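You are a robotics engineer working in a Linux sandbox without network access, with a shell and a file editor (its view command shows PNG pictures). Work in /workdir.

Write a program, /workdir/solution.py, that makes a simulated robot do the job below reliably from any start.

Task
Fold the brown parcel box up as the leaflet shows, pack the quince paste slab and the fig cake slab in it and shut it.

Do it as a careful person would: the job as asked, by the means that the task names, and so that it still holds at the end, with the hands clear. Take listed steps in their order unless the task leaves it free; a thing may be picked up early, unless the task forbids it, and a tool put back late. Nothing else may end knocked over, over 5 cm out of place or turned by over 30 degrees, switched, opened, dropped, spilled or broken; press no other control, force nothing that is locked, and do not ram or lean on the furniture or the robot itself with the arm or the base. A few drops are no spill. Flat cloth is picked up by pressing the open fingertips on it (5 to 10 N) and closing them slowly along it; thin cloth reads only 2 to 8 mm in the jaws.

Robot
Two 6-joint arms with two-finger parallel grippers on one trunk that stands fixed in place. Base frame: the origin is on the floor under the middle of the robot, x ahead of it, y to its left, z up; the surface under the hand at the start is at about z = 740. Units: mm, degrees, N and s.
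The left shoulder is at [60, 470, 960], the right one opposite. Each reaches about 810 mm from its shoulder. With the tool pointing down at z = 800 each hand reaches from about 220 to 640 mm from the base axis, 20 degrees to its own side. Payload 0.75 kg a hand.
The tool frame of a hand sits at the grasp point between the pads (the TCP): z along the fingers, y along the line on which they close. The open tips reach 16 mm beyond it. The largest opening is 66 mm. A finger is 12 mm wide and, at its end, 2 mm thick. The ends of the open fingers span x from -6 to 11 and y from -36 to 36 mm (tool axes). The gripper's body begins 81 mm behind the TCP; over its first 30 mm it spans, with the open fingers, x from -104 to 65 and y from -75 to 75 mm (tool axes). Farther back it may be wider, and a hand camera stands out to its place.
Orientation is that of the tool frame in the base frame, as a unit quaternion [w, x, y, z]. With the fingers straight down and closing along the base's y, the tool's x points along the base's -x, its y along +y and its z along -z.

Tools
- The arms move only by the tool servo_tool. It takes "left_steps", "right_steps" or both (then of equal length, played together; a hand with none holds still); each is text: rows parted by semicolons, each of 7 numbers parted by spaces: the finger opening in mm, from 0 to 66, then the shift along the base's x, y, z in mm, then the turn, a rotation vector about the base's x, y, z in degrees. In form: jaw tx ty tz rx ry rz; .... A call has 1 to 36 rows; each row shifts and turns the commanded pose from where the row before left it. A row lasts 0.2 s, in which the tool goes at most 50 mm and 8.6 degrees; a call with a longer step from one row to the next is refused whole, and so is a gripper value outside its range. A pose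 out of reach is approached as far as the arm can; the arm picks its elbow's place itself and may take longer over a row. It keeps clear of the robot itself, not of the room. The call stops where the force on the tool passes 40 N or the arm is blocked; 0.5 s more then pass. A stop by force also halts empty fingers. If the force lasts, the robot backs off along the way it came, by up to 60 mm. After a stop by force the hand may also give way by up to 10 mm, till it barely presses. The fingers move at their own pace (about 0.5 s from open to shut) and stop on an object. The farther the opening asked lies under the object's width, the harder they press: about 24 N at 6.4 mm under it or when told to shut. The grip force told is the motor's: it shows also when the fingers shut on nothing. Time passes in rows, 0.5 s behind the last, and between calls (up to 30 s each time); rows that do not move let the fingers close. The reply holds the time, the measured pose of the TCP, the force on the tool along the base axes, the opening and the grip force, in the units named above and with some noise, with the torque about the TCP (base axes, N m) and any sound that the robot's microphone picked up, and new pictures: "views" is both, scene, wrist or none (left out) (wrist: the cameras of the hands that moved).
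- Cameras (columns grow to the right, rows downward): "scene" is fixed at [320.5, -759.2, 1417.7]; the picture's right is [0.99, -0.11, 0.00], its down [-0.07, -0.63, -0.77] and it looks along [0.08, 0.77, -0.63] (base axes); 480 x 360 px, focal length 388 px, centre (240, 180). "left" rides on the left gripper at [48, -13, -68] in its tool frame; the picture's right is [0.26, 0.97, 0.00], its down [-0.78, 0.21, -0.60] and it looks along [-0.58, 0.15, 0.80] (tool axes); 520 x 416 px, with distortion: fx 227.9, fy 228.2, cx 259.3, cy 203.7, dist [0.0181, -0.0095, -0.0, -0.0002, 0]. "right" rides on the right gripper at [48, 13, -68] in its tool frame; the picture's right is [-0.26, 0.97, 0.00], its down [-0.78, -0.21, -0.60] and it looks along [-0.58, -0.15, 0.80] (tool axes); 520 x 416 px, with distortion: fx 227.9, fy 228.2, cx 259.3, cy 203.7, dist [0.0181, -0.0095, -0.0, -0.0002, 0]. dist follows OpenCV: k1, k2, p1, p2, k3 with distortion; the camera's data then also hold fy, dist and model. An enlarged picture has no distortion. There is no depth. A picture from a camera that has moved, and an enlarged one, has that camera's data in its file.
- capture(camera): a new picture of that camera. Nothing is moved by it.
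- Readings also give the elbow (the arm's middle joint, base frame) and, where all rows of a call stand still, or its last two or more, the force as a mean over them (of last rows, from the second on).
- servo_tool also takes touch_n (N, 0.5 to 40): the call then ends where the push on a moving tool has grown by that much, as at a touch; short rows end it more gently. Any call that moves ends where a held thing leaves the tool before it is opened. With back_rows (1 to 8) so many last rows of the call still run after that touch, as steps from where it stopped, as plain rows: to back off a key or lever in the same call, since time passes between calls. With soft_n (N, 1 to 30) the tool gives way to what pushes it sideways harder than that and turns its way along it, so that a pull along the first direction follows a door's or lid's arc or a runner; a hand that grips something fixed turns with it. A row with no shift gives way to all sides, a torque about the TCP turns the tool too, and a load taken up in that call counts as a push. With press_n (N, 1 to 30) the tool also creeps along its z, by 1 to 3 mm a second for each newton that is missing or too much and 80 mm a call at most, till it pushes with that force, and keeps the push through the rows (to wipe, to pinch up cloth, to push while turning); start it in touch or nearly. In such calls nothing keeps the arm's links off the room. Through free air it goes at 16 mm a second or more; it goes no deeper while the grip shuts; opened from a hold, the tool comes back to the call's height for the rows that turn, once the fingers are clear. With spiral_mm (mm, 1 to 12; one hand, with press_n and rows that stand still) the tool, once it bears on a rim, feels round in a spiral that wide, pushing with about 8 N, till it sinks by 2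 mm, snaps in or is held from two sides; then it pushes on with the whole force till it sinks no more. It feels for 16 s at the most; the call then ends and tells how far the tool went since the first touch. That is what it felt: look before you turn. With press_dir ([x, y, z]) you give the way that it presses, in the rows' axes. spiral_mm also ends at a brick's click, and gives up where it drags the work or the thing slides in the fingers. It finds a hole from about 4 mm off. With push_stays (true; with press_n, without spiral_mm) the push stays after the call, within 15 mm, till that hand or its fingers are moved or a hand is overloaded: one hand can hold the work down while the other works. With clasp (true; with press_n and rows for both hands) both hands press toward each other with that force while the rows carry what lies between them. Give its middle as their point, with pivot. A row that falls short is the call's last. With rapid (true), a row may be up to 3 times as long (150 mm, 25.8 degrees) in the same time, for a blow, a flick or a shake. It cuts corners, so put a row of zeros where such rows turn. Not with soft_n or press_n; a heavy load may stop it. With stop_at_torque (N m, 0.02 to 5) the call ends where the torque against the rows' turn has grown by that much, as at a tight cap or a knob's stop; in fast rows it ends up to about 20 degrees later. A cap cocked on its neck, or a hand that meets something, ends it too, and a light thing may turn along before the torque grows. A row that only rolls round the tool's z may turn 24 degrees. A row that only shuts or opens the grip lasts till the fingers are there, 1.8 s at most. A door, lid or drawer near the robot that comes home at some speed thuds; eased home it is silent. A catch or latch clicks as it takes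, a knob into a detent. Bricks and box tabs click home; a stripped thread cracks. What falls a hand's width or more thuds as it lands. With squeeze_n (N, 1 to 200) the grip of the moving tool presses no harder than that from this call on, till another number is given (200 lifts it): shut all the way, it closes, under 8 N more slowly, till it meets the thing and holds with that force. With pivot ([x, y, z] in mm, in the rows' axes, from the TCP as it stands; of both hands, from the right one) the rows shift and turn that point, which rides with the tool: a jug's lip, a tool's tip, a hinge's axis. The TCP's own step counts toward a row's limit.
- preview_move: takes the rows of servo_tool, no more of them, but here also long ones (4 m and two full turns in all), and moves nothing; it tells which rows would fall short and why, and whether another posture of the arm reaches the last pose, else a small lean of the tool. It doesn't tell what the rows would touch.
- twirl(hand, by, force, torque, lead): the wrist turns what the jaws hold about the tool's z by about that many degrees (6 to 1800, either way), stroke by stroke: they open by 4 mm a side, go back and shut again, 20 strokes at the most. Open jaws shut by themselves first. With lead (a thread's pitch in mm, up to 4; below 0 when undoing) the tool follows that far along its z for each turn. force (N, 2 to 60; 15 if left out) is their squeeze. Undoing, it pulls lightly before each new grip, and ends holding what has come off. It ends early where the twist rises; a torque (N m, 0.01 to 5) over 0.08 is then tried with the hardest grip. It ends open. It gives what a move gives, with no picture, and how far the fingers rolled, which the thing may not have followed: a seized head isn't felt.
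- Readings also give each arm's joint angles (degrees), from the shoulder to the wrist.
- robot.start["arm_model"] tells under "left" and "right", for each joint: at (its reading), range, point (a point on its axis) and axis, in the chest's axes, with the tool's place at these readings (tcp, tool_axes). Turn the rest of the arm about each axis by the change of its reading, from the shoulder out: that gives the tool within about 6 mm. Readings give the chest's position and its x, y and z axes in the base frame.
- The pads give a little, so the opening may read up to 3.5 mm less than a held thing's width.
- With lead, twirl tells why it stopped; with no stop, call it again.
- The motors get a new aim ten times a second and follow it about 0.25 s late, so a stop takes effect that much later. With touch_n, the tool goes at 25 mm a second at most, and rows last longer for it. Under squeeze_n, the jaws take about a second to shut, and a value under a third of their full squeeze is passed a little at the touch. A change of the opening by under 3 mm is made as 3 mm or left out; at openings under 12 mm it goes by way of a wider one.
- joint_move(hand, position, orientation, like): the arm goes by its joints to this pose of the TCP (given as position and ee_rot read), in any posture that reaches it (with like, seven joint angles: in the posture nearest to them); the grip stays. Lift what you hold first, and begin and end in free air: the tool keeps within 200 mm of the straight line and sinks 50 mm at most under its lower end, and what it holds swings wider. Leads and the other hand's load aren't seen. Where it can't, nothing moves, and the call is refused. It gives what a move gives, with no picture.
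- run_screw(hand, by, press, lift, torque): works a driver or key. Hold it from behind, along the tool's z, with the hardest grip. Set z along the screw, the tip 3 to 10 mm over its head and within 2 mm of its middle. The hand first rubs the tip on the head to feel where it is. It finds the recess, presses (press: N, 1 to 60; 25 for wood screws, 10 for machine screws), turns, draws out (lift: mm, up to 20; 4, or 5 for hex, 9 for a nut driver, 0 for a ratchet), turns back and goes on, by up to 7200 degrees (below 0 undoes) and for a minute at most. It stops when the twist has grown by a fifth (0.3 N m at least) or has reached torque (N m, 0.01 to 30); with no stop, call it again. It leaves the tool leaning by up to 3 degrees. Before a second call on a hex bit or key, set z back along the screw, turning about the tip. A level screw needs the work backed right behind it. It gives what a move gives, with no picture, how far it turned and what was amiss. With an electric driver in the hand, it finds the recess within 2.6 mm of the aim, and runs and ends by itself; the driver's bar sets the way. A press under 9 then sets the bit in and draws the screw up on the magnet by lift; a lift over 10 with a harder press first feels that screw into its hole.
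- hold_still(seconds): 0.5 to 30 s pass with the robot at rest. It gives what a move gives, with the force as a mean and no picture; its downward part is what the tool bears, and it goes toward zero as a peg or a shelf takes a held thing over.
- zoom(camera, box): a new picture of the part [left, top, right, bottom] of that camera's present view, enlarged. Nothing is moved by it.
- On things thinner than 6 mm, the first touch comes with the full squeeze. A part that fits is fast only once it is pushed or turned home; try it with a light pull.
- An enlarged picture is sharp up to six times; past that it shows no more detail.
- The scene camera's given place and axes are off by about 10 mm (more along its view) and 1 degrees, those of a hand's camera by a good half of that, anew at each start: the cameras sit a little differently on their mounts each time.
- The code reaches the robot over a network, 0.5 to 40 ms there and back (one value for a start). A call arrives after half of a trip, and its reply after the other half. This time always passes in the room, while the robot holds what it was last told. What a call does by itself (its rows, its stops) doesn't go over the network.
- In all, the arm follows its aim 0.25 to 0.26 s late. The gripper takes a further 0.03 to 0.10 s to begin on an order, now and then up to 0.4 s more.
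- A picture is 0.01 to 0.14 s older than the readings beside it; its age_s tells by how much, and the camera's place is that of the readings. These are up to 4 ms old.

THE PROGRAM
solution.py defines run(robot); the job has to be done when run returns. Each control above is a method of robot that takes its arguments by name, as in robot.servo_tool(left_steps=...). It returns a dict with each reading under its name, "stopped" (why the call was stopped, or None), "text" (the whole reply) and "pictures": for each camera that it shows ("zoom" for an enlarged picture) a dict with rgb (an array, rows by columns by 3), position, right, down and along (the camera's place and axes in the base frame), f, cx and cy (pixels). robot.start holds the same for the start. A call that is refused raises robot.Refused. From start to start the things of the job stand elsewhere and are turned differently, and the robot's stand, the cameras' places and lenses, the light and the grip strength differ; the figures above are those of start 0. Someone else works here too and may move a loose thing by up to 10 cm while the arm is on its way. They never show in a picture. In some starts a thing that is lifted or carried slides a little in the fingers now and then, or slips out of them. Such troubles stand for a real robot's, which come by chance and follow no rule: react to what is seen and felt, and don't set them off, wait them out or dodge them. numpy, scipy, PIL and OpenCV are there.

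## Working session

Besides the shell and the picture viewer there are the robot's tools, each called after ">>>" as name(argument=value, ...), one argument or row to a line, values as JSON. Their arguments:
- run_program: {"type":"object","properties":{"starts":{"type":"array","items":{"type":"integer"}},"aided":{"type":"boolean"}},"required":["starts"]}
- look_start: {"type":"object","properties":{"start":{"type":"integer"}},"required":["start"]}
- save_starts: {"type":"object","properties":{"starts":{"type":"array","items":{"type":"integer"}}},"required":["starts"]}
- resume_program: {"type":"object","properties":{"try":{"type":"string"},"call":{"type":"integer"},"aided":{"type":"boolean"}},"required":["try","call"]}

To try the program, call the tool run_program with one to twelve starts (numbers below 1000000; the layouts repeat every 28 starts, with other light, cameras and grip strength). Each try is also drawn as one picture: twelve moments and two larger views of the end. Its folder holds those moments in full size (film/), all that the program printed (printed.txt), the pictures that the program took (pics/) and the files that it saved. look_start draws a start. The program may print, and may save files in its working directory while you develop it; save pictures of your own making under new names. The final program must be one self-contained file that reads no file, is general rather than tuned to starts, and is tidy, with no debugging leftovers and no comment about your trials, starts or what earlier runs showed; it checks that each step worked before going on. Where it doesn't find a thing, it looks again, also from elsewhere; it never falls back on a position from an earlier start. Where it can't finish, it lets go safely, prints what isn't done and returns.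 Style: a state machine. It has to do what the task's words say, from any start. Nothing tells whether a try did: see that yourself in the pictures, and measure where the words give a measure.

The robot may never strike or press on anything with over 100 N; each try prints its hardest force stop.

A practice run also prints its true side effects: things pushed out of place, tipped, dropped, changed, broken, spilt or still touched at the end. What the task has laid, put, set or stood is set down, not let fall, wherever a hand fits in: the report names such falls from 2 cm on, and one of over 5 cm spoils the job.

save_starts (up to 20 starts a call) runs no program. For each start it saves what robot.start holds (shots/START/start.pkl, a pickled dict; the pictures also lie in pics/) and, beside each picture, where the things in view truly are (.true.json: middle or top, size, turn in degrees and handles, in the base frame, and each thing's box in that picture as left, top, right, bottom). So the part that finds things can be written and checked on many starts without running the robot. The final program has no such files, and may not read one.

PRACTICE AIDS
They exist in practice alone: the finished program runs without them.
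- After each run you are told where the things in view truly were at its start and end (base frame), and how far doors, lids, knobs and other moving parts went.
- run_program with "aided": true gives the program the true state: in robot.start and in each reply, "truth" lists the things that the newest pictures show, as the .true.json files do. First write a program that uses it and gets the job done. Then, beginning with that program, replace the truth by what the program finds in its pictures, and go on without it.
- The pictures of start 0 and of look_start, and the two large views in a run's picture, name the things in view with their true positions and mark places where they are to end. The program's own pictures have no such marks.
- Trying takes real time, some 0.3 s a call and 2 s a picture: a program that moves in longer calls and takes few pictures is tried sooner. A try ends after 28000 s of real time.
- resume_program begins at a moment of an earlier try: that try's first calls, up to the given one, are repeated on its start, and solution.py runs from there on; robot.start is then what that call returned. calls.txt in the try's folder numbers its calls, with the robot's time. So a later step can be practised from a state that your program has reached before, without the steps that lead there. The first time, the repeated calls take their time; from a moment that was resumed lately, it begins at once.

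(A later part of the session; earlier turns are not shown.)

>>> run_program(
  starts=[0],
  aided=true,
)

```text
start 0: the program ran to its end; ended at 3 s after 5 calls; force stops 0; side effects: none; picture: runs/003_start0/film.png
truly, at the start (base frame, mm): brown parcel box middle [331.0, 38.0, 741.0], turned -89.0 degrees; quince paste slab middle [463.0, 295.0, 750.0], turned -106.0 degrees; brown parcel box inside top [335.0, 38.0, 743.0], turned -89.0 degrees; fig cake slab middle [377.0, -335.0, 750.0], turned -114.0 degrees; brown parcel box left back ear middle [416.0, 160.0, 741.0], turned to 0.0 degrees (shut 90.0, open 0.0); brown parcel box right wall top middle [334.0, -129.0, 741.0], turned to 0.0 degrees (shut 90.0, open 0.0); brown parcel box right inner wall middle [335.0, -164.0, 741.0], turned to 0.0 degrees (shut 90.0, open 0.0); brown parcel box left wall top middle [327.0, 205.0, 741.0], turned to 0.0 degrees (shut 90.0, open 0.0); brown parcel box left inner wall middle [326.0, 240.0, 741.0], turned to 0.0 degrees (shut 90.0, open 0.0); brown parcel box right outer wall middle [334.0, -93.0, 741.0], turned to -0.0 degrees (shut 90.0, open 0.0); brown parcel box left outer wall middle [328.0, 169.0, 741.0], turned to -0.0 degrees (shut 90.0, open 0.0); brown parcel box right front ear middle [246.0, -84.0, 741.0], turned to -0.0 degrees (shut 90.0, open 0.0); brown parcel box left lid wing middle [505.0, 153.0, 741.0], turned to 0.0 degrees (shut 90.0, open 0.0); brown parcel box right back ear middle [421.0, -80.0, 741.0], turned to 0.0 degrees (shut 90.0, open 0.0); brown parcel box left front ear middle [241.0, 156.0, 741.0], turned to -0.0 degrees (shut 90.0, open 0.0); brown parcel box back wall middle [420.0, 40.0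, 741.0], turned to -0.0 degrees (shut 90.0, open 0.0)
truly, at the end (base frame, mm): brown parcel box middle [331.0, 38.0, 741.0], turned -89.0 degrees; quince paste slab middle [463.0, 295.0, 750.0], turned -106.0 degrees; brown parcel box inside top [335.0, 38.0, 743.0], turned -89.0 degrees; fig cake slab middle [377.0, -335.0, 750.0], turned -114.0 degrees; brown parcel box back wall middle [420.0, 40.0, 741.0], turned to -0.0 degrees (shut 90.0, open 0.0); brown parcel box left inner wall middle [326.0, 240.0, 741.0], turned to 0.0 degrees (shut 90.0, open 0.0); brown parcel box lid middle [507.0, 42.0, 741.0], turned to -0.0 degrees (shut 90.0, open 0.0); brown parcel box right back ear middle [421.0, -80.0, 741.0], turned to 0.0 degrees (shut 90.0, open 0.0); brown parcel box right lid wing middle [510.0, -69.0, 741.0], turned to 0.0 degrees (shut 90.0, open 0.0); brown parcel box left wall top middle [327.0, 205.0, 741.0], turned to 0.0 degrees (shut 90.0, open 0.0); brown parcel box tuck flap middle [591.0, 44.0, 741.0], turned to -0.0 degrees (shut 90.0, open 0.0); brown parcel box right outer wall middle [334.0, -93.0, 741.0], turned to -0.0 degrees (shut 90.0, open 0.0); brown parcel box left lid wing middle [505.0, 153.0, 741.0], turned to 0.0 degrees (shut 90.0, open 0.0); brown parcel box left back ear middle [416.0, 160.0, 741.0], turned to 0.0 degrees (shut 90.0, open 0.0); brown parcel box left outer wall middle [328.0, 169.0, 741.0], turned to -0.0 degrees (shut 90.0, open 0.0); brown parcel box right wall top middle [334.0, -129.0, 741.0], turned to 0.0 degrees (shut 90.0, open 0.0)
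truly, parts that move: brown parcel box left back ear turns from 90 (shut) to 0 (open) degrees: 0 at the start, 0 to 0 on the way, 0 at the end; brown parcel box right wall top turns from 90 (shut) to 0 (open) degrees: 0 at the start, 0 to 0 on the way, 0 at the end; brown parcel box right inner wall turns from 90 (shut) to 0 (open) degrees: 0 at the start, 0 to 0 on the way, 0 at the end; brown parcel box left wall top turns from 90 (shut) to 0 (open) degrees: 0 at the start, 0 to 0 on the way, 0 at the end; brown parcel box left inner wall turns from 90 (shut) to 0 (open) degrees: 0 at the start, 0 to 0 on the way, 0 at the end; brown parcel box right outer wall turns from 90 (shut) to 0 (open) degrees: -0 at the start, -0 to -0 on the way, -0 at the end; brown parcel box left outer wall turns from 90 (shut) to 0 (open) degrees: -0 at the start, -0 to -0 on the way, -0 at the end; brown parcel box right front ear turns from 90 (shut) to 0 (open) degrees: -0 at the start, -0 to -0 on the way, -0 at the end
['Refused', 'start']
1.71 times; it has an f, cx and cy of its own
(360, 480, 3) {'position': array([ 320.5, -759.2, 1417.7]), 'right': array([ 0.9944, -0.1058,  0.    ]), 'down': array([-0.0671, -0.6307, -0.7731]), 'along': array([ 0.0818,  0.7688, -0.6343]), 'f': 665.0, 'cx': 68.6, 'cy': 222.9, 'age_s': 0.106}
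t: 1.8
left_position: [398.9, 369.9, 1026.2]
left_ee_rot: [-0.013, 0.001, 1.0, 0.004]
left_ft_force: [6.9, -2.5, 2.6]
left_torque: [0.01, 0.09, -0.01]
left_opening: 65.9
left_gripper_force: 0.1
left_joint angles: [16.4, 0.3, 0.0, 96.2, 0.0, 85.1, 16.3]
left_elbow: [118.1, 452.9, 1259.8]
right_position: [411.8, -55.2, 1061.6]
right_ee_rot: [0.252, -0.005, 0.968, -0.003]
right_ft_force: [-5.5, -7.8, -3.0]
right_torque: [-0.12, 0.17, -0.05]
right_opening: 65.9
right_gripper_force: 0.1
right_joint angles: [58.5, 26.9, 0.0, 56.3, -24.9, 81.6, 58.3]
right_elbow: [158.9, -309.0, 1199.9]
left joints allow a turn about the tool's z of: [190.0, -150.0]
right joints allow a turn about the tool's z of: [110.0, -230.0]
chest position: [0.0, -0.1, 960.2]
chest axes: [[1.0, 0.0, 0.0], [0.0, 1.0, 0.0], [0.0, 0.0, 1.0]]
[{'name': 'brown parcel box', 'centre': [331.0, 38.0, 741.0], 'size': [196.0, 113.0, 3.0], 'yaw': -89.0, 'tilt': 0, 'foot_top_z': [740.0, 743.0]}, {'name': 'quince paste slab', 'centre': [463.0, 295.0, 750.0], 'size': [88.0, 50.0, 21.0], 'yaw': -106.0, 'tilt': 0, 'foot_top_z': [740.0, 761.0]}]
['brown parcel box', 'quince paste slab', 'brown parcel box inside', 'fig cake slab', 'brown parcel box right back ear', 'brown parcel box left inner wall', 'brown parcel box right outer wall', 'brown parcel box right lid wing', 'brown parcel box back wall', 'brown parcel box right wall top', 'brown parcel box left wall top', 'brown parcel box right inner wall', 'brown parcel box lid', 'brown parcel box left back ear', 'brown parcel box left outer wall', 'brown parcel box right front ear']
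2.00 times; it has an f, cx and cy of its own
```

```bash
cd /workdir; find runs/003_start0 -type f | head -40; cat runs/003_start0/calls.txt; python3 -c "
from PIL import Image
import glob
fs=sorted(glob.glob('runs/003_start0/pics/*.png'));print(fs)
W=Image.new('RGB',(520*3,416*3))
for i,f in enumerate(fs[-9:]): W.paste(Image.open(f),(520*(i%3),416*(i//3)))
W.save('v/a.png')"
```

```text
runs/003_start0/film/01_0s.png
runs/003_start0/film/03_2s.png
runs/003_start0/film/07_2s.png
runs/003_start0/film/11_3s.png
runs/003_start0/film/06_2s.png
runs/003_start0/film/10_3s.png
runs/003_start0/film/05_2s.png
runs/003_start0/film/02_0s.png
runs/003_start0/film/09_3s.png
runs/003_start0/film/00_0s.png
runs/003_start0/film/04_2s.png
runs/003_start0/film/08_2s.png
runs/003_start0/calls.txt
runs/003_start0/solution.py
runs/003_start0/printed.txt
runs/003_start0/pics/004_right.png
runs/003_start0/pics/004_right.json
runs/003_start0/pics/000_scene.png
runs/003_start0/pics/005_zoom.png
runs/003_start0/pics/000_left.json
runs/003_start0/pics/003_right.png
runs/003_start0/pics/000_left.png
runs/003_start0/pics/003_left.json
runs/003_start0/pics/002_zoom.json
runs/003_start0/pics/000_scene.json
runs/003_start0/pics/003_scene.json
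runs/003_start0/pics/003_scene.png
runs/003_start0/pics/000_right.png
runs/003_start0/pics/001_zoom.png
runs/003_start0/pics/001_zoom.json
runs/003_start0/pics/003_right.json
runs/003_start0/pics/002_zoom.png
runs/003_start0/pics/003_left.png
runs/003_start0/pics/005_zoom.json
runs/003_start0/pics/000_right.json
runs/003_start0/film.png
1 0.0 s zoom
2 0.1 s zoom
3 1.8 s servo_tool
4 3.3 s servo_tool
5 3.3 s zoom
['runs/003_start0/pics/000_left.png', 'runs/003_start0/pics/000_right.png', 'runs/003_start0/pics/000_scene.png', 'runs/003_start0/pics/001_zoom.png', 'runs/003_start0/pics/002_zoom.png', 'runs/003_start0/pics/003_left.png', 'runs/003_start0/pics/003_right.png', 'runs/003_start0/pics/003_scene.png', 'runs/003_start0/pics/004_right.png', 'runs/003_start0/pics/005_zoom.png']
```

View /workdir/v/a.png

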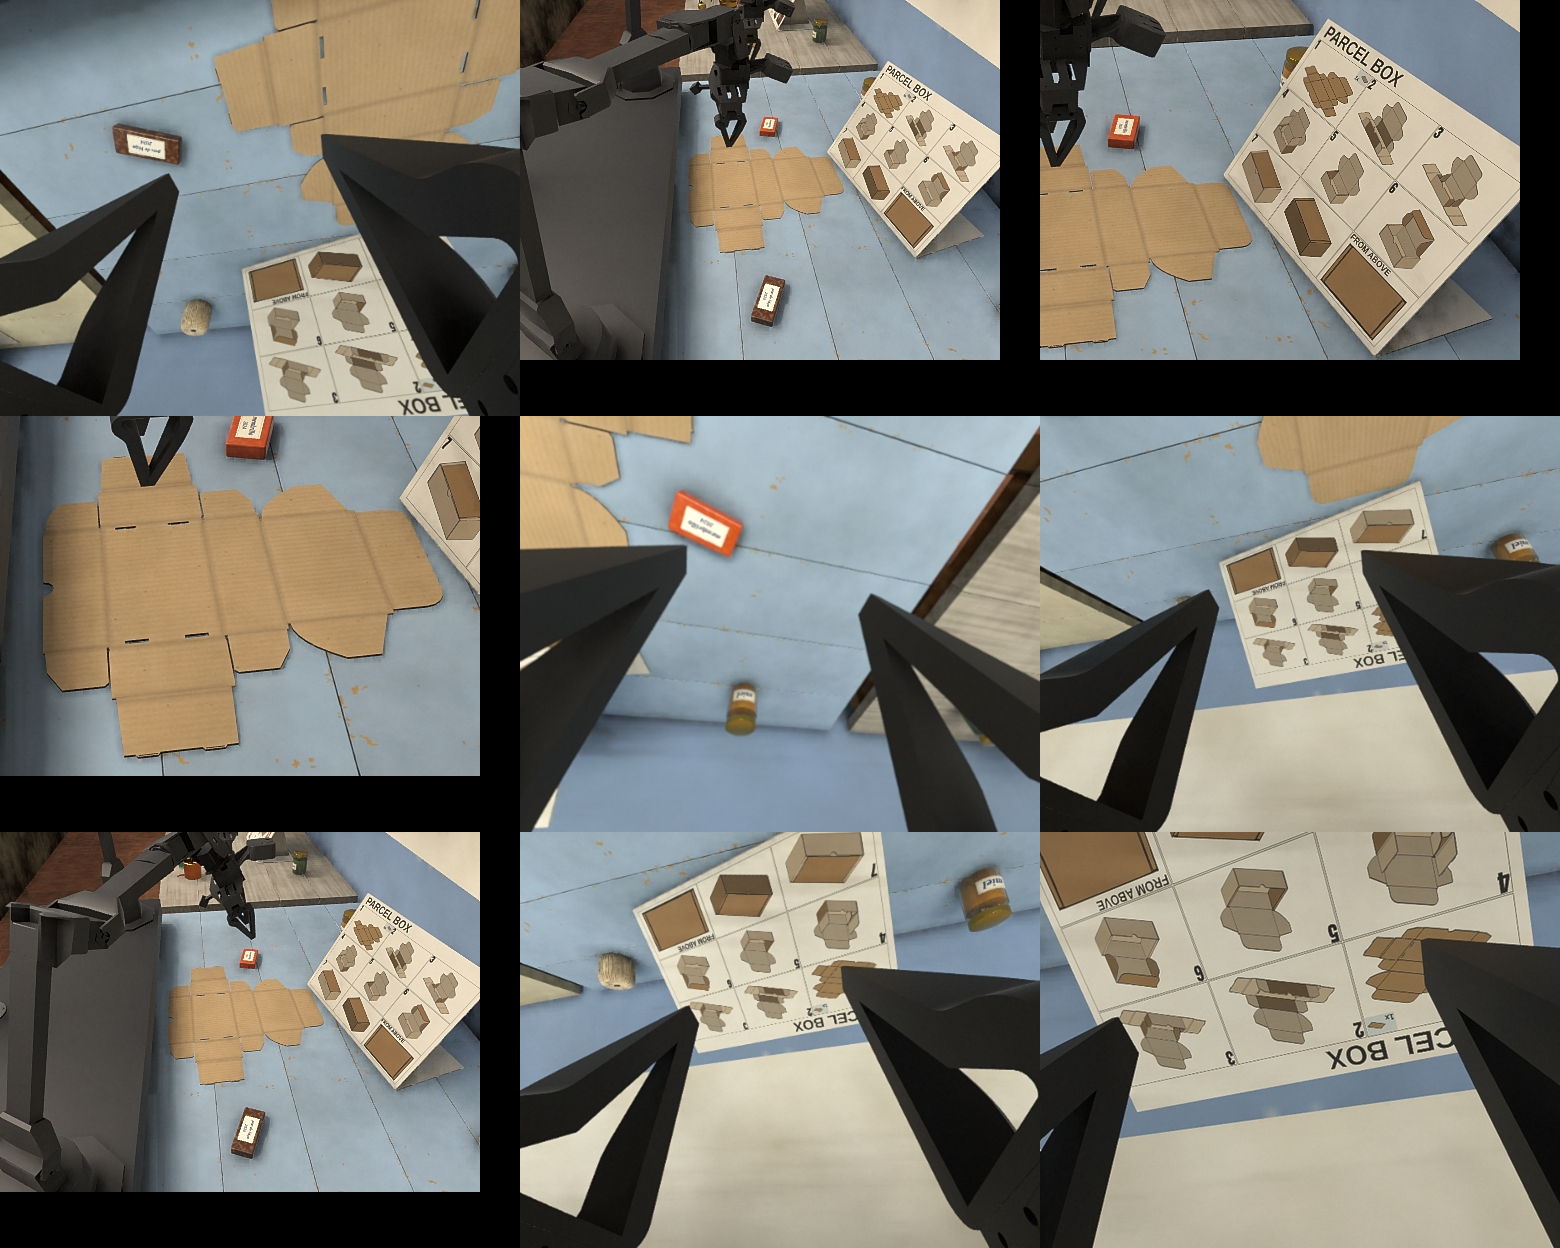

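```bash
cd /workdir; cat > solution.py <<'E'
import numpy as np, pickle
from PIL import Image
def run(robot):
    r=robot.servo_tool(left_steps='66 0 30 0 0 0 0;'*5+'66 0 0 0 0 0 0', right_steps='66 15 15 5 0 -5 0;'*6,views='none')
    r=robot.servo_tool(right_steps='66 5 15 -15 0 0 0;'*4,views='wrist')
    for b in ([175,130,260,200],[240,110,325,180],[300,70,385,140],[180,180,265,250],[240,160,325,230],[300,130,385,200],[190,220,275,290],[240,200,325,270],[290,180,375,250]):
        r=robot.zoom(camera='right',box=b)
    r=robot.servo_tool(right_steps='66 0 15 0 0 0 0;'*4,views='wrist')
    r=robot.zoom(camera='right',box=[240,160,360,260])
    r=robot.zoom(camera='scene',box=[340,80,420,140])
    for b in ([165,190,245,250],[225,185,305,245],[165,130,245,190],[250,135,330,195]):
        r=robot.zoom(camera='scene',box=b)
E
cat > tools/sheet.py <<'E'
import sys,glob
from PIL import Image,ImageDraw
def sheet(fs,out,n=3,w=520,h=416,rot=False):
    W=Image.new('RGB',(w*n,h*((len(fs)+n-1)//n)))
    for i,f in enumerate(fs):
        im=Image.open(f).convert('RGB')
        if rot: im=im.rotate(180)
        s=min(w/im.width,h/im.height)
        if abs(s-1)>0.1: im=im.resize((int(im.width*s),int(im.height*s)),Image.LANCZOS)
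        ImageDraw.Draw(im).text((3,3),f.split('/')[-1][:-4],fill=(255,255,0))
        W.paste(im,(w*(i%n),h*(i//n)))
    W.save(out)
if __name__=='__main__':
    import argparse
    p=argparse.ArgumentParser();p.add_argument('fs',nargs='+');p.add_argument('-o',default='v/a.png');p.add_argument('-n',type=int,default=3);p.add_argument('-w',type=int,default=520);p.add_argument('-r',action='store_true')
    a=p.parse_args(); sheet(a.fs,a.o,a.n,a.w,int(a.w*0.8),a.r)
E
```

```text
(no output)
```

>>> run_program(
  starts=[0],
)

```text
start 0: the program ran to its end; ended at 5 s after 18 calls; force stops 0; side effects: none; picture: runs/004_start0/film.png
truly, at the start (base frame, mm): brown parcel box middle [331.0, 38.0, 741.0], turned -89.0 degrees; quince paste slab middle [463.0, 295.0, 750.0], turned -106.0 degrees; brown parcel box inside top [335.0, 38.0, 743.0], turned -89.0 degrees; fig cake slab middle [377.0, -335.0, 750.0], turned -114.0 degrees; brown parcel box left back ear middle [416.0, 160.0, 741.0], turned to 0.0 degrees (shut 90.0, open 0.0); brown parcel box right wall top middle [334.0, -129.0, 741.0], turned to 0.0 degrees (shut 90.0, open 0.0); brown parcel box right inner wall middle [335.0, -164.0, 741.0], turned to 0.0 degrees (shut 90.0, open 0.0); brown parcel box left wall top middle [327.0, 205.0, 741.0], turned to 0.0 degrees (shut 90.0, open 0.0); brown parcel box left inner wall middle [326.0, 240.0, 741.0], turned to 0.0 degrees (shut 90.0, open 0.0); brown parcel box right outer wall middle [334.0, -93.0, 741.0], turned to -0.0 degrees (shut 90.0, open 0.0); brown parcel box left outer wall middle [328.0, 169.0, 741.0], turned to -0.0 degrees (shut 90.0, open 0.0); brown parcel box right front ear middle [246.0, -84.0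, 741.0], turned to -0.0 degrees (shut 90.0, open 0.0); brown parcel box left lid wing middle [505.0, 153.0, 741.0], turned to 0.0 degrees (shut 90.0, open 0.0); brown parcel box right back ear middle [421.0, -80.0, 741.0], turned to 0.0 degrees (shut 90.0, open 0.0); brown parcel box left front ear middle [241.0, 156.0, 741.0], turned to -0.0 degrees (shut 90.0, open 0.0); brown parcel box back wall middle [420.0, 40.0, 741.0], turned to -0.0 degrees (shut 90.0, open 0.0)
truly, at the end (base frame, mm): brown parcel box middle [331.0, 38.0, 741.0], turned -89.0 degrees; quince paste slab middle [463.0, 295.0, 750.0], turned -106.0 degrees; brown parcel box inside top [335.0, 38.0, 743.0], turned -89.0 degrees; fig cake slab middle [377.0, -335.0, 750.0], turned -114.0 degrees; brown parcel box back wall middle [420.0, 40.0, 741.0], turned to -0.0 degrees (shut 90.0, open 0.0); brown parcel box lid middle [507.0, 42.0, 741.0], turned to -0.0 degrees (shut 90.0, open 0.0); brown parcel box right back ear middle [421.0, -80.0, 741.0], turned to 0.0 degrees (shut 90.0, open 0.0); brown parcel box right lid wing middle [510.0, -69.0, 741.0], turned to 0.0 degrees (shut 90.0, open 0.0); brown parcel box left back ear middle [416.0, 160.0, 741.0], turned to 0.0 degrees (shut 90.0, open 0.0); brown parcel box left lid wing middle [505.0, 153.0, 741.0], turned to 0.0 degrees (shut 90.0, open 0.0); brown parcel box right outer wall middle [334.0, -93.0, 741.0], turned to -0.0 degrees (shut 90.0, open 0.0); brown parcel box tuck flap middle [591.0, 44.0, 741.0], turned to -0.0 degrees (shut 90.0, open 0.0); brown parcel box left outer wall middle [328.0, 169.0, 741.0], turned to -0.0 degrees (shut 90.0, open 0.0); brown parcel box right wall top middle [334.0, -129.0, 741.0],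 turned to 0.0 degrees (shut 90.0, open 0.0); brown parcel box front wall middle [242.0, 36.0, 741.0], turned to 0.0 degrees (shut 90.0, open 0.0); brown parcel box left inner wall middle [326.0, 240.0, 741.0], turned to 0.0 degrees (shut 90.0, open 0.0)
truly, parts that move: brown parcel box left back ear turns from 90 (shut) to 0 (open) degrees: 0 at the start, 0 to 0 on the way, 0 at the end; brown parcel box right wall top turns from 90 (shut) to 0 (open) degrees: 0 at the start, 0 to 0 on the way, 0 at the end; brown parcel box right inner wall turns from 90 (shut) to 0 (open) degrees: 0 at the start, 0 to 0 on the way, 0 at the end; brown parcel box left wall top turns from 90 (shut) to 0 (open) degrees: 0 at the start, 0 to 0 on the way, 0 at the end; brown parcel box left inner wall turns from 90 (shut) to 0 (open) degrees: 0 at the start, 0 to 0 on the way, 0 at the end; brown parcel box right outer wall turns from 90 (shut) to 0 (open) degrees: -0 at the start, -0 to -0 on the way, -0 at the end; brown parcel box left outer wall turns from 90 (shut) to 0 (open) degrees: -0 at the start, -0 to -0 on the way, -0 at the end; brown parcel box right front ear turns from 90 (shut) to 0 (open) degrees: -0 at the start, -0 to -0 on the way, -0 at the end
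```

```bash
cd /workdir; python3 tools/sheet.py -r runs/004_start0/pics/00[3-9]_zoom.png runs/004_start0/pics/01[013]_zoom.png runs/004_start0/pics/0{02,12}_right.png; python3 tools/sheet.py -o v/b.png runs/004_start0/pics/01[4-8]_zoom.png
```

```text
(no output)
```

View /workdir/v/a.png

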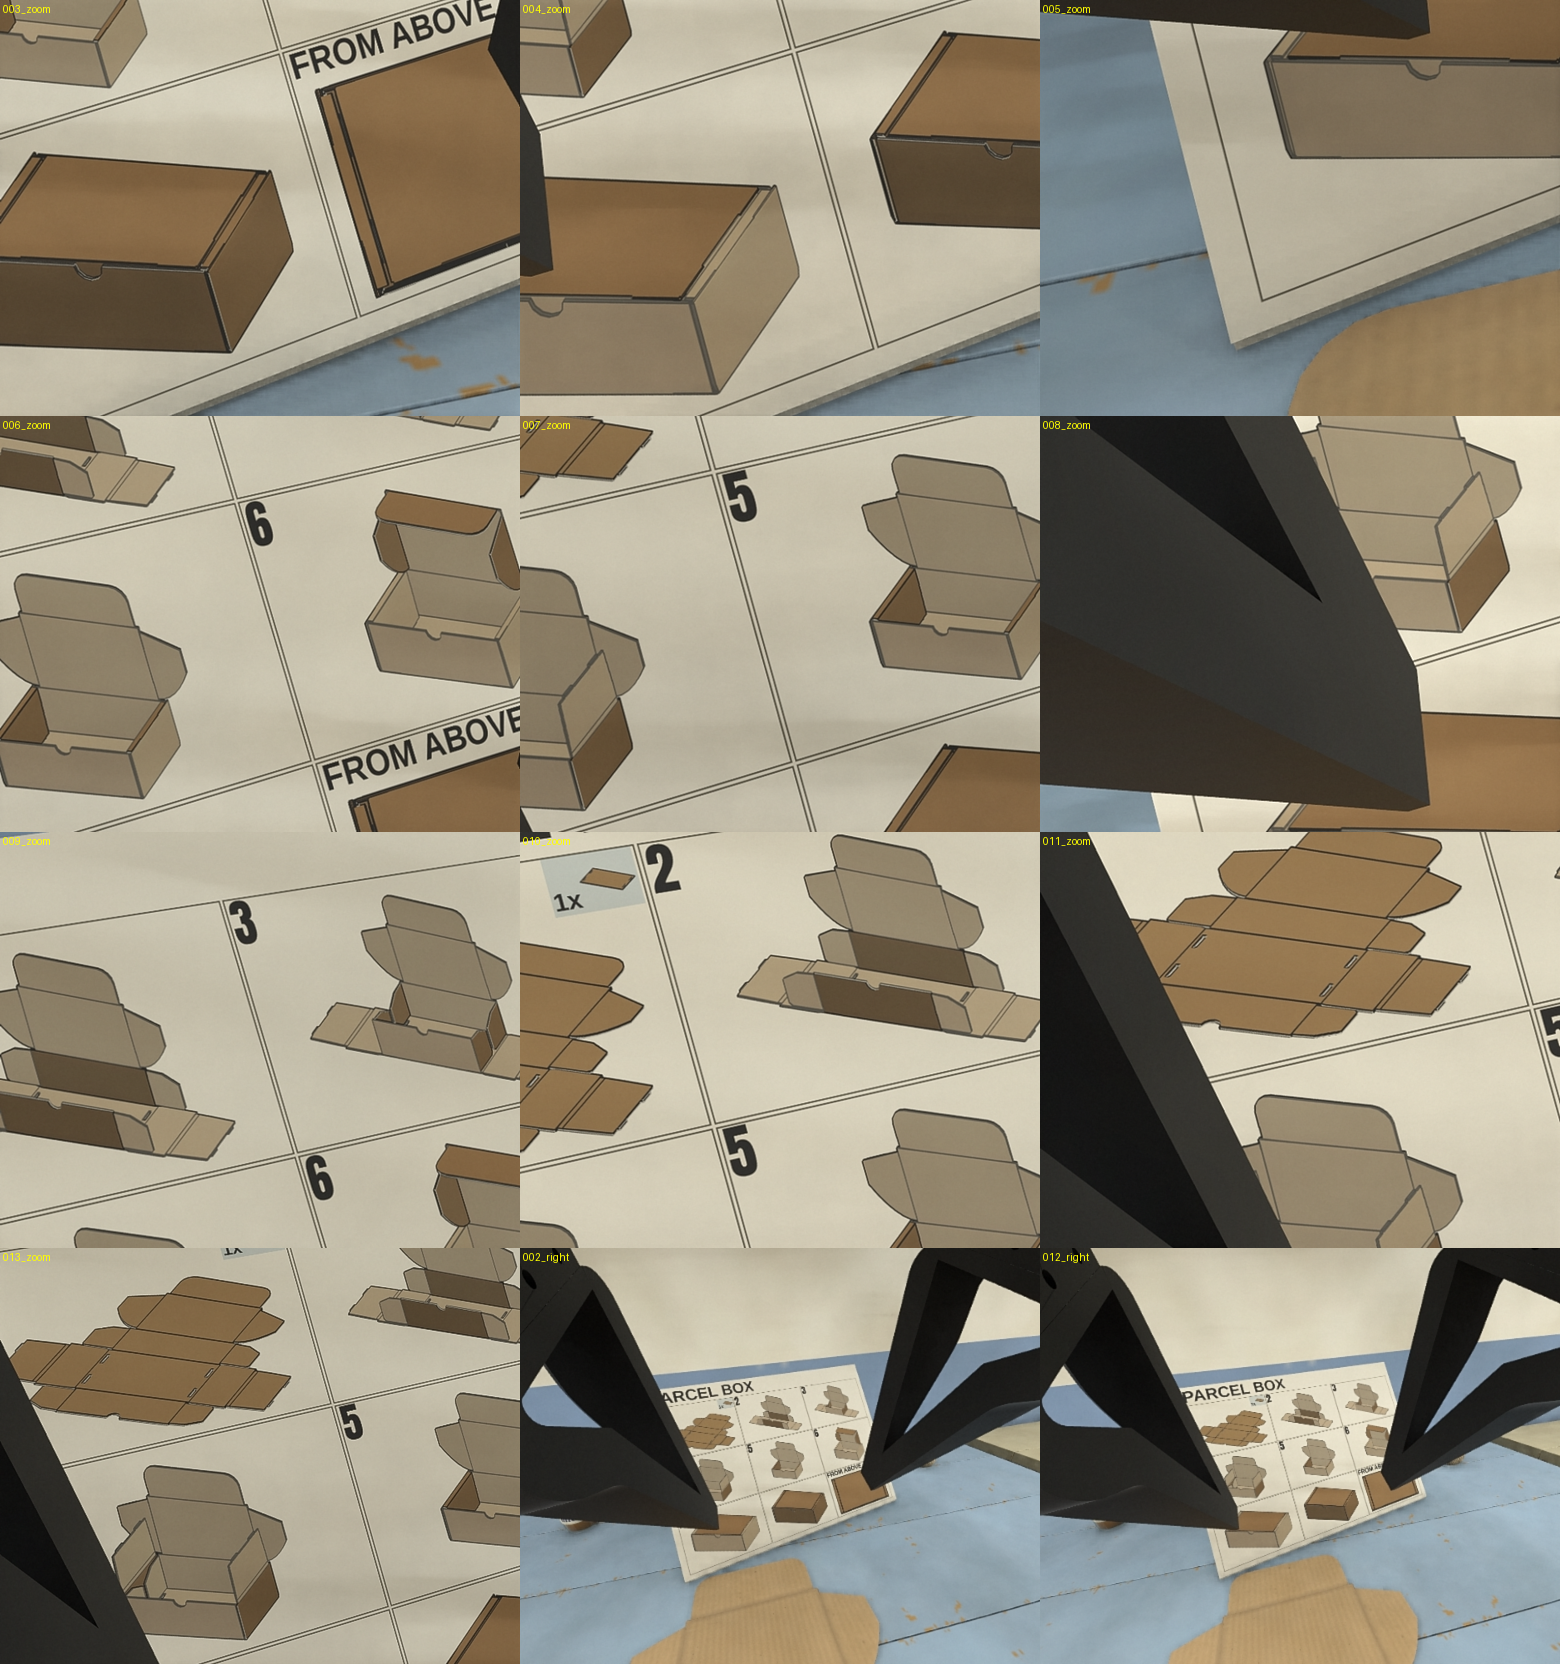

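View /workdir/v/b.png

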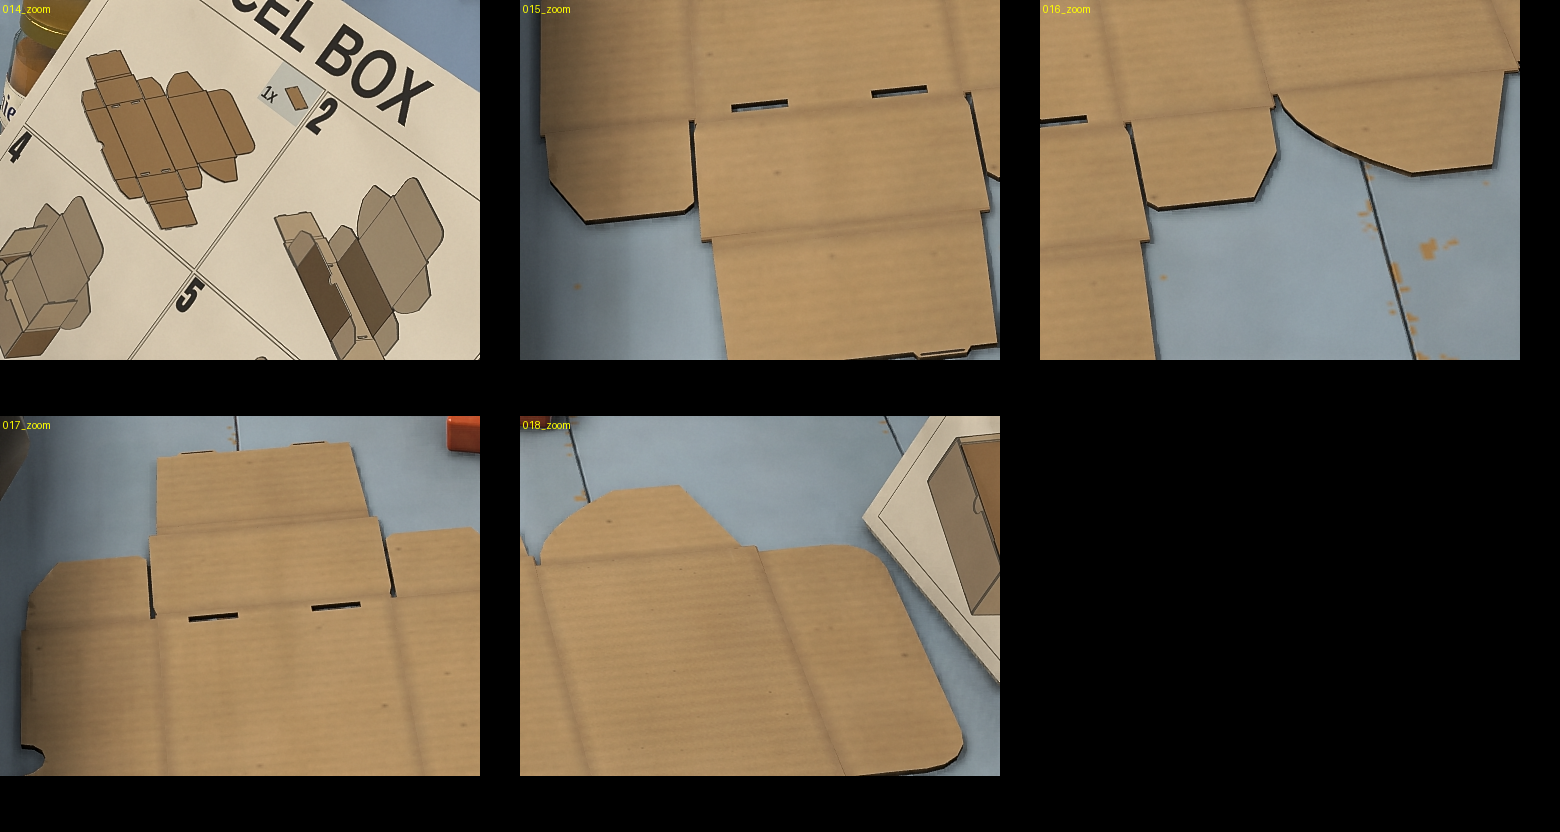

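```bash
cd /workdir; cat > tools/geom.py <<'E'
import json,numpy as np,collections
acc=collections.defaultdict(list)
for s in range(28):
    T={}
    for c in ['scene','right','left']:
        for t in json.load(open(f'shots/{s}/pics/000_{c}.true.json'))['things']: T[t['name']]=t
    b=T['brown parcel box']; c=np.array(b['centre'][:2])
    # refine yaw
    a=np.radians(b['yaw']+90)
    num=[]
    for n,sg in (('left inner wall',1),('right inner wall',-1)):
        t=T.get('brown parcel box '+n)
        if t:
            d=sg*(np.array(t['handles'][0][:2])-c); num.append(np.arctan2(d[1],d[0])-np.pi/2)
    if num: a=np.mean(num)
    R=np.array([[np.cos(a),np.sin(a)],[-np.sin(a),np.cos(a)]])
    for n,t in T.items():
        if n.startswith('brown parcel box '):
            for k in ('centre','pivot','top'):
                if k in t: acc[n[17:],k].append(R@(np.array(t[k][:2])-c))
            if 'handles' in t: acc[n[17:],'handle'].append(R@(np.array(t['handles'][0][:2])-c))
            if 'shut_open' in t: acc[n[17:],'shut'].append(t['shut_open'])
for k in sorted(acc): 
    if k[1]!='shut' or np.mean(acc[k],0)[0]!=90: print(k,len(acc[k]),np.mean(acc[k],0).round(1),np.std(acc[k],0).round(1))
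E
python3 tools/geom.py; pip list 2>/dev/null | head -40; which gcc g++ cc
```

```text
('back wall', 'centre') 27 [89.2 -0. ] [0.2 0.4]
('back wall', 'pivot') 27 [56.5 -0.1] [0.4 0.4]
('front wall', 'centre') 22 [-88.6   0. ] [0.4 0.5]
('front wall', 'pivot') 22 [-56.3  -0.1] [0.5 0.4]
('inside', 'top') 28 [ 4.1 -0.1] [0.3 0.4]
('left back ear', 'centre') 21 [ 87.7 119.9] [0.4 0.3]
('left back ear', 'handle') 21 [ 83.8 139.3] [0.4 0.4]
('left back ear', 'pivot') 21 [89.8 94.9] [0.5 0.4]
('left front ear', 'centre') 23 [-87.6 119.8] [0.3 0.4]
('left front ear', 'handle') 23 [-83.7 139.4] [0.4 0.5]
('left front ear', 'pivot') 23 [-89.7  94.8] [0.4 0.4]
('left inner wall', 'centre') 25 [-1.000e-01  2.021e+02] [0.4 0.3]
('left inner wall', 'handle') 25 [  0.  226.4] [0.3 0.4]
('left inner wall', 'pivot') 25 [  0. 170.] [0.4 0.4]
('left lid wing', 'centre') 13 [176.8 110.9] [0.4 0.5]
('left lid wing', 'handle') 13 [187.9 135.1] [0.4 0.3]
('left lid wing', 'pivot') 13 [174.9  86.9] [0.4 0.4]
('left outer wall', 'centre') 28 [ -0.  130.9] [0.4 0.4]
('left outer wall', 'pivot') 28 [ 0.1 98.3] [0.3 0.3]
('left wall top', 'centre') 27 [  0.  166.7] [0.4 0.4]
('left wall top', 'pivot') 27 [  0.  163.3] [0.4 0.4]
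('lid', 'centre') 11 [176.4   0. ] [0.4 0.4]
('lid', 'pivot') 11 [121.7  -0.3] [0.2 0.3]
('right back ear', 'centre') 23 [  87.7 -120.1] [0.4 0.4]
('right back ear', 'handle') 23 [  83.9 -139.4] [0.4 0.3]
('right back ear', 'pivot') 23 [ 89.8 -94.9] [0.4 0.4]
('right front ear', 'centre') 22 [ -87.4 -120.1] [0.4 0.4]
('right front ear', 'handle') 22 [ -83.6 -139.6] [0.4 0.5]
('right front ear', 'pivot') 22 [-89.6 -95. ] [0.5 0.4]
('right inner wall', 'centre') 25 [ 2.000e-01 -2.022e+02] [0.5 0.3]
('right inner wall', 'handle') 25 [   0.  -226.5] [0.3 0.4]
('right inner wall', 'pivot') 25 [ 1.000e-01 -1.702e+02] [0.4 0.3]
('right lid wing', 'centre') 13 [ 176.7 -111. ] [0.3 0.4]
('right lid wing', 'handle') 13 [ 188.  -135.1] [0.5 0.5]
('right lid wing', 'pivot') 13 [174.8 -87. ] [0.4 0.4]
('right outer wall', 'centre') 28 [ 1.00e-01 -1.31e+02] [0.4 0.3]
('right outer wall', 'pivot') 28 [  0.1 -98.3] [0.4 0.4]
('right wall top', 'centre') 26 [ 1.000e-01 -1.669e+02] [0.5 0.4]
('right wall top', 'pivot') 26 [ 1.000e-01 -1.633e+02] [0.5 0.4]
('tuck flap', 'centre') 2 [260.3  -0.3] [0.  0.7]
('tuck flap', 'handle') 2 [281.2   0. ] [0.1 0.3]
('tuck flap', 'pivot') 2 [2.314e+02 2.000e-01] [0.1 0.5]which: no gcc in (/usr/local/sbin:/usr/local/bin:/usr/sbin:/usr/bin:/sbin:/bin)
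which: no g++ in (/usr/local/sbin:/usr/local/bin:/usr/sbin:/usr/bin:/sbin:/bin)
which: no cc in (/usr/local/sbin:/usr/local/bin:/usr/sbin:/usr/bin:/sbin:/bin)
```

```bash
cd /workdir; cat > lib0.py <<'E'
import numpy as np, pickle, json
from scipy.spatial.transform import Rotation as Rot
np.set_printoptions(precision=1,suppress=True,linewidth=200)
def unit(v):
    v=np.asarray(v,float); return v/np.linalg.norm(v)
def quat_R(q): return Rot.from_quat([q[1],q[2],q[3],q[0]]).as_matrix()
def rotv(v): return Rot.from_rotvec(np.radians(v)).as_matrix()
def logR(R): return np.degrees(Rot.from_matrix(R).as_rotvec())
def frame(z,x=None,y=None):
    z=unit(z)
    if x is not None:
        x=unit(np.asarray(x,float)-z*np.dot(x,z)); y=np.cross(z,x)
    else:
        y=unit(np.asarray(y,float)-z*np.dot(y,z)); x=np.cross(y,z)
    return np.column_stack([x,y,z])
H=('left','right')
class Bot:
    def __init__(s,robot):
        s.r=robot; s.last=robot.start; s.log=[]
        s.p={h:np.array(s.last[h+'_position'],float) for h in H}
        s.R={h:quat_R(s.last[h+'_ee_rot']) for h in H}
        s.jaw={h:min(66,round(s.last[h+'_opening'])) for h in H}
    def pose(s,h): return np.array(s.last[h+'_position'],float),quat_R(s.last[h+'_ee_rot'])
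    def rows(s,h,way,mm,deg):
        p,R,j=s.p[h],s.R[h],s.jaw[h]; out=[]
        for w in way:
            q,Q,k=(list(w)+[None])[:3]
            q=p if q is None else np.asarray(q,float); Q=R if Q is None else Q; k=j if k is None else k
            rv=logR(Q@R.T); n=int(max(1,np.ceil(np.linalg.norm(q-p)/mm),np.ceil(np.linalg.norm(rv)/deg)))
            out+=[[k,*((q-p)/n),*(rv/n)] for i in range(n)]
            p,R,j=q,Q,k
        return out
    def go(s,left=None,right=None,mm=30,deg=7,views='none',**kw):
        rows={h:s.rows(h,w,mm,deg) for h,w in (('left',left),('right',right)) if w}
        n=max(len(r) for r in rows.values())
        for h,r in rows.items(): r+=[[r[-1][0]]+[0]*6]*(n-len(r))
        for i in range(0,n,36):
            a={h+'_steps':';'.join(' '.join('%.3f'%x for x in row) for row in r[i:i+36]) for h,r in rows.items()}
            s.last=s.r.servo_tool(views=views if i+36>=n else 'none',**a,**kw)
            for h,r in rows.items():
                for row in r[i:i+36]:
                    s.p[h]=s.p[h]+row[1:4]; s.R[h]=rotv(row[4:])@s.R[h]; s.jaw[h]=row[0]
            if s.last['stopped']:
                print('STOP',s.last['stopped'])
                for h in rows: s.p[h],s.R[h]=s.pose(h)
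                break
        return s.last
    def show(s,tag,hands=H):
        o=f"{tag} t={s.last['t']:.1f}"
        for h in hands:
            p,R=s.pose(h)
            o+=f" | {h[0]} p={p} e={p-s.p[h]} r={logR(R@s.R[h].T)} F={np.array(s.last[h+'_ft_force'])} o={s.last[h+'_opening']}"
        print(o)
E
cat > exp.py <<'E'
def run(robot):
    b=Bot(robot)
    cam=robot.start['pictures']['scene']
    def zoomat(p,w):
        d=p-cam['position']; z=d@cam['along']; u=cam['cx']+cam['f']*(d@cam['right'])/z; v=cam['cy']+cam['f']*(d@cam['down'])/z
        k=w*cam['f']/z
        return robot.zoom(camera='scene',box=[int(u-k),int(v-.75*k),int(u+k),int(v+.75*k)])
    P=np.array([430,-230,900.]); al=unit(P-cam['position'])
    z=unit(np.cross(al,cam['right'])); z=z if z[2]<0 else -z
    z=unit(np.cross(al,np.cross([1,0.3,-0.3],al)))
    out=[]
    for j in (66,0):
      for y in (al,np.cross(z,al)):
        R=frame(z,y=y)
        b.go(right=[(P,R,j),(P,R,j)]); b.show('pose',['right'])
        r=zoomat(P-70*z,130); out.append((b.pose('right'),r['pictures']['zoom']))
    pickle.dump(out,open('grip.pkl','wb'))
    print(b.last['text'])
    for i in range(4):
        b.go(right=[(None,None)]); b.show('still',['right'])
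    D=frame([0,0,-1],x=[-1,0,0])
    b.go(right=[([480,-230,850],D,0)],views='wrist'); b.show('down',['right'])
    for z in (800,780,770,765,760,755,750,745,740,735,730,725):
        b.go(right=[([480,-230,z],D,0)]); b.show(z,['right'])
    print(b.last['text'])
    b.go(right=[([480,-230,790],D,0)]); b.show('up',['right'])
    b.go(right=[([480,-230,730],D,0)],touch_n=5); b.show('touch',['right']);print(b.last['text'])
    for i in range(2):
        b.go(right=[(None,None)]); b.show('still',['right'])
    b.go(right=[(b.p['right']+[0,0,30],D,0)]); b.show('up',['right'])
E
cat lib0.py exp.py > solution.py
```

```text
(no output)
```

>>> run_program(
  starts=[0],
  aided=true,
)

```text
start 0: the program ran to its end; ended at 35 s after 30 calls; force stops 1, the hardest at 44 N; side effects: none; picture: runs/005_start0/film.png
truly, at the start (base frame, mm): brown parcel box middle [331.0, 38.0, 741.0], turned -89.0 degrees; quince paste slab middle [463.0, 295.0, 750.0], turned -106.0 degrees; brown parcel box inside top [335.0, 38.0, 743.0], turned -89.0 degrees; fig cake slab middle [377.0, -335.0, 750.0], turned -114.0 degrees; brown parcel box left back ear middle [416.0, 160.0, 741.0], turned to 0.0 degrees (shut 90.0, open 0.0); brown parcel box right wall top middle [334.0, -129.0, 741.0], turned to 0.0 degrees (shut 90.0, open 0.0); brown parcel box right inner wall middle [335.0, -164.0, 741.0], turned to 0.0 degrees (shut 90.0, open 0.0); brown parcel box left wall top middle [327.0, 205.0, 741.0], turned to 0.0 degrees (shut 90.0, open 0.0); brown parcel box left inner wall middle [326.0, 240.0, 741.0], turned to 0.0 degrees (shut 90.0, open 0.0); brown parcel box right outer wall middle [334.0, -93.0, 741.0], turned to -0.0 degrees (shut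 90.0, open 0.0); brown parcel box left outer wall middle [328.0, 169.0, 741.0], turned to -0.0 degrees (shut 90.0, open 0.0); brown parcel box right front ear middle [246.0, -84.0, 741.0], turned to -0.0 degrees (shut 90.0, open 0.0); brown parcel box left lid wing middle [505.0, 153.0, 741.0], turned to 0.0 degrees (shut 90.0, open 0.0); brown parcel box right back ear middle [421.0, -80.0, 741.0], turned to 0.0 degrees (shut 90.0, open 0.0); brown parcel box left front ear middle [241.0, 156.0, 741.0], turned to -0.0 degrees (shut 90.0, open 0.0); brown parcel box back wall middle [420.0, 40.0, 741.0], turned to -0.0 degrees (shut 90.0, open 0.0)
truly, at the end (base frame, mm): brown parcel box middle [331.0, 38.0, 741.0], turned -89.0 degrees; quince paste slab middle [463.0, 295.0, 750.0], turned -106.0 degrees; brown parcel box inside top [335.0, 38.0, 743.0], turned -89.0 degrees; fig cake slab middle [377.0, -335.0, 750.0], turned -114.0 degrees; brown parcel box right inner wall middle [335.0, -164.0, 741.0], turned to 0.0 degrees (shut 90.0, open 0.0); brown parcel box right back ear middle [421.0, -80.0, 741.0], turned to 0.0 degrees (shut 90.0, open 0.0); brown parcel box right lid wing middle [510.0, -69.0, 741.0], turned to 0.0 degrees (shut 90.0, open 0.0); brown parcel box right wall top middle [334.0, -129.0, 741.0], turned to 0.0 degrees (shut 90.0, open 0.0); brown parcel box right outer wall middle [334.0, -93.0, 741.0], turned to -0.0 degrees (shut 90.0, open 0.0); brown parcel box right front ear middle [246.0, -84.0, 741.0], turned to -0.0 degrees (shut 90.0, open 0.0); brown parcel box lid middle [507.0, 42.0, 741.0], turned to -0.0 degrees (shut 90.0, open 0.0); brown parcel box back wall middle [420.0, 40.0, 741.0], turned to -0.0 degrees (shut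 90.0, open 0.0); brown parcel box left back ear middle [416.0, 160.0, 741.0], turned to 0.0 degrees (shut 90.0, open 0.0); brown parcel box left wall top middle [327.0, 205.0, 741.0], turned to 0.0 degrees (shut 90.0, open 0.0); brown parcel box left inner wall middle [326.0, 240.0, 741.0], turned to 0.0 degrees (shut 90.0, open 0.0); brown parcel box left outer wall middle [328.0, 169.0, 741.0], turned to -0.0 degrees (shut 90.0, open 0.0)
truly, parts that move: brown parcel box left back ear turns from 90 (shut) to 0 (open) degrees: 0 at the start, 0 to 0 on the way, 0 at the end; brown parcel box right wall top turns from 90 (shut) to 0 (open) degrees: 0 at the start, 0 to 0 on the way, 0 at the end; brown parcel box right inner wall turns from 90 (shut) to 0 (open) degrees: 0 at the start, 0 to 0 on the way, 0 at the end; brown parcel box left wall top turns from 90 (shut) to 0 (open) degrees: 0 at the start, 0 to 0 on the way, 0 at the end; brown parcel box left inner wall turns from 90 (shut) to 0 (open) degrees: 0 at the start, 0 to 0 on the way, 0 at the end; brown parcel box right outer wall turns from 90 (shut) to 0 (open) degrees: -0 at the start, -0 to -0 on the way, -0 at the end; brown parcel box left outer wall turns from 90 (shut) to 0 (open) degrees: -0 at the start, -0 to -0 on the way, -0 at the end; brown parcel box right front ear turns from 90 (shut) to 0 (open) degrees: -0 at the start, -0 to -0 on the way, -0 at the end
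t: [-0.006, 0.0, 1.0, 0.004]
left_ft_force: [0.3, 0.6, -0.4]
left_torque: [-0.08, -0.03, 0.01]
left_opening: 65.9
left_gripper_force: 0.0
left_joint angles: [36.3, 12.7, 0.0, 79.8, 0.0, 88.4, 36.3]
left_elbow: [159.9, 396.1, 1238.9]
right_position: [476.9, -227.2, 756.1]
right_ee_rot: [-0.001, -0.302, 0.953, 0.009]
right_ft_force: [-1.1, 0.4, 0.5]
right_torque: [-0.08, 0.18, 0.01]
right_opening: 0.0
right_gripper_force: 0.1
right_joint angles: [29.8, 42.4, 0.0, 85.8, 1.3, 51.7, -6.2]
right_elbow: [273.9, -347.9, 1140.9]
right joints allow a turn about the tool's z of: [180.0, -170.0]
chest position: [0.1, -0.1, 960.0]
chest axes: [[1.0, 0.0001, 0.0], [-0.0001, 1.0, 0.0], [0.0, 0.0, 1.0]]
stops so far: 1, the hardest at 44 N
stopped in row 1 (right hand): the force on the tool passed its limit at 44 N (the readings are from after the stop); the commanded pose is now the measured one
up t=30.4 | r p=[ 476.3 -235.4  774.3] e=[ -3.7  -5.4 -15.7] r=[-1.8  1.1  0.1] F=[ 0.1 -0.5 -4.5] o=0.0
STOP stopped in row 2 (right hand): the force on the tool changed by as much as was asked; the commanded pose now lies on the row's line, as far along as the tool got
touch t=33.1 | r p=[ 484.8 -230.7  756. ] e=[0. 0. 0.] r=[0. 0. 0.] F=[-0.5  0.1  5.9] o=0.0
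t: 33.1
left_position: [399.1, 220.6, 1026.7]
left_ee_rot: [-0.006, 0.0, 1.0, 0.004]
left_ft_force: [-0.2, -0.2, 0.6]
left_torque: [-0.06, -0.04, 0.0]
left_opening: 65.9
left_gripper_force: 0.0
left_joint angles: [36.3, 12.7, 0.0, 79.8, 0.0, 88.4, 36.3]
left_elbow: [159.9, 396.1, 1238.9]
right_position: [484.8, -230.7, 756.0]
right_ee_rot: [0.009, 0.0, 1.0, -0.004]
right_ft_force: [-0.5, 0.1, 5.9]
right_torque: [-0.03, 0.01, 0.01]
right_opening: 0.0
right_gripper_force: 0.3
right_joint angles: [29.8, 42.9, 0.0, 84.8, -1.0, 51.6, 30.3]
right_elbow: [274.9, -347.0, 1139.2]
right joints allow a turn about the tool's z of: [140.0, -200.0]
chest position: [-0.1, -0.1, 960.0]
chest axes: [[1.0, 0.0, 0.0002], [0.0, 1.0, 0.0], [-0.0002, 0.0, 1.0]]
stops so far: 1, the hardest at 44 N
stopped in row 2 (right hand): the force on the tool changed by as much as was asked; the commanded pose now lies on the row's line, as far along as the tool got
still t=33.9 | r p=[ 484.8 -230.7  756. ] e=[0. 0. 0.] r=[0. 0. 0.] F=[-0.5  0.8  6. ] o=0.0
still t=34.6 | r p=[ 484.8 -230.7  756. ] e=[0. 0. 0.] r=[0. 0. 0.] F=[ 0.2 -0.8  5.3] o=0.0
up t=35.4 | r p=[ 477.6 -233.5  769.4] e=[ -7.2  -2.8 -16.6] r=[-1.1  1.3  0.1] F=[ 0.1  0.5 -4.5] o=0.0
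```

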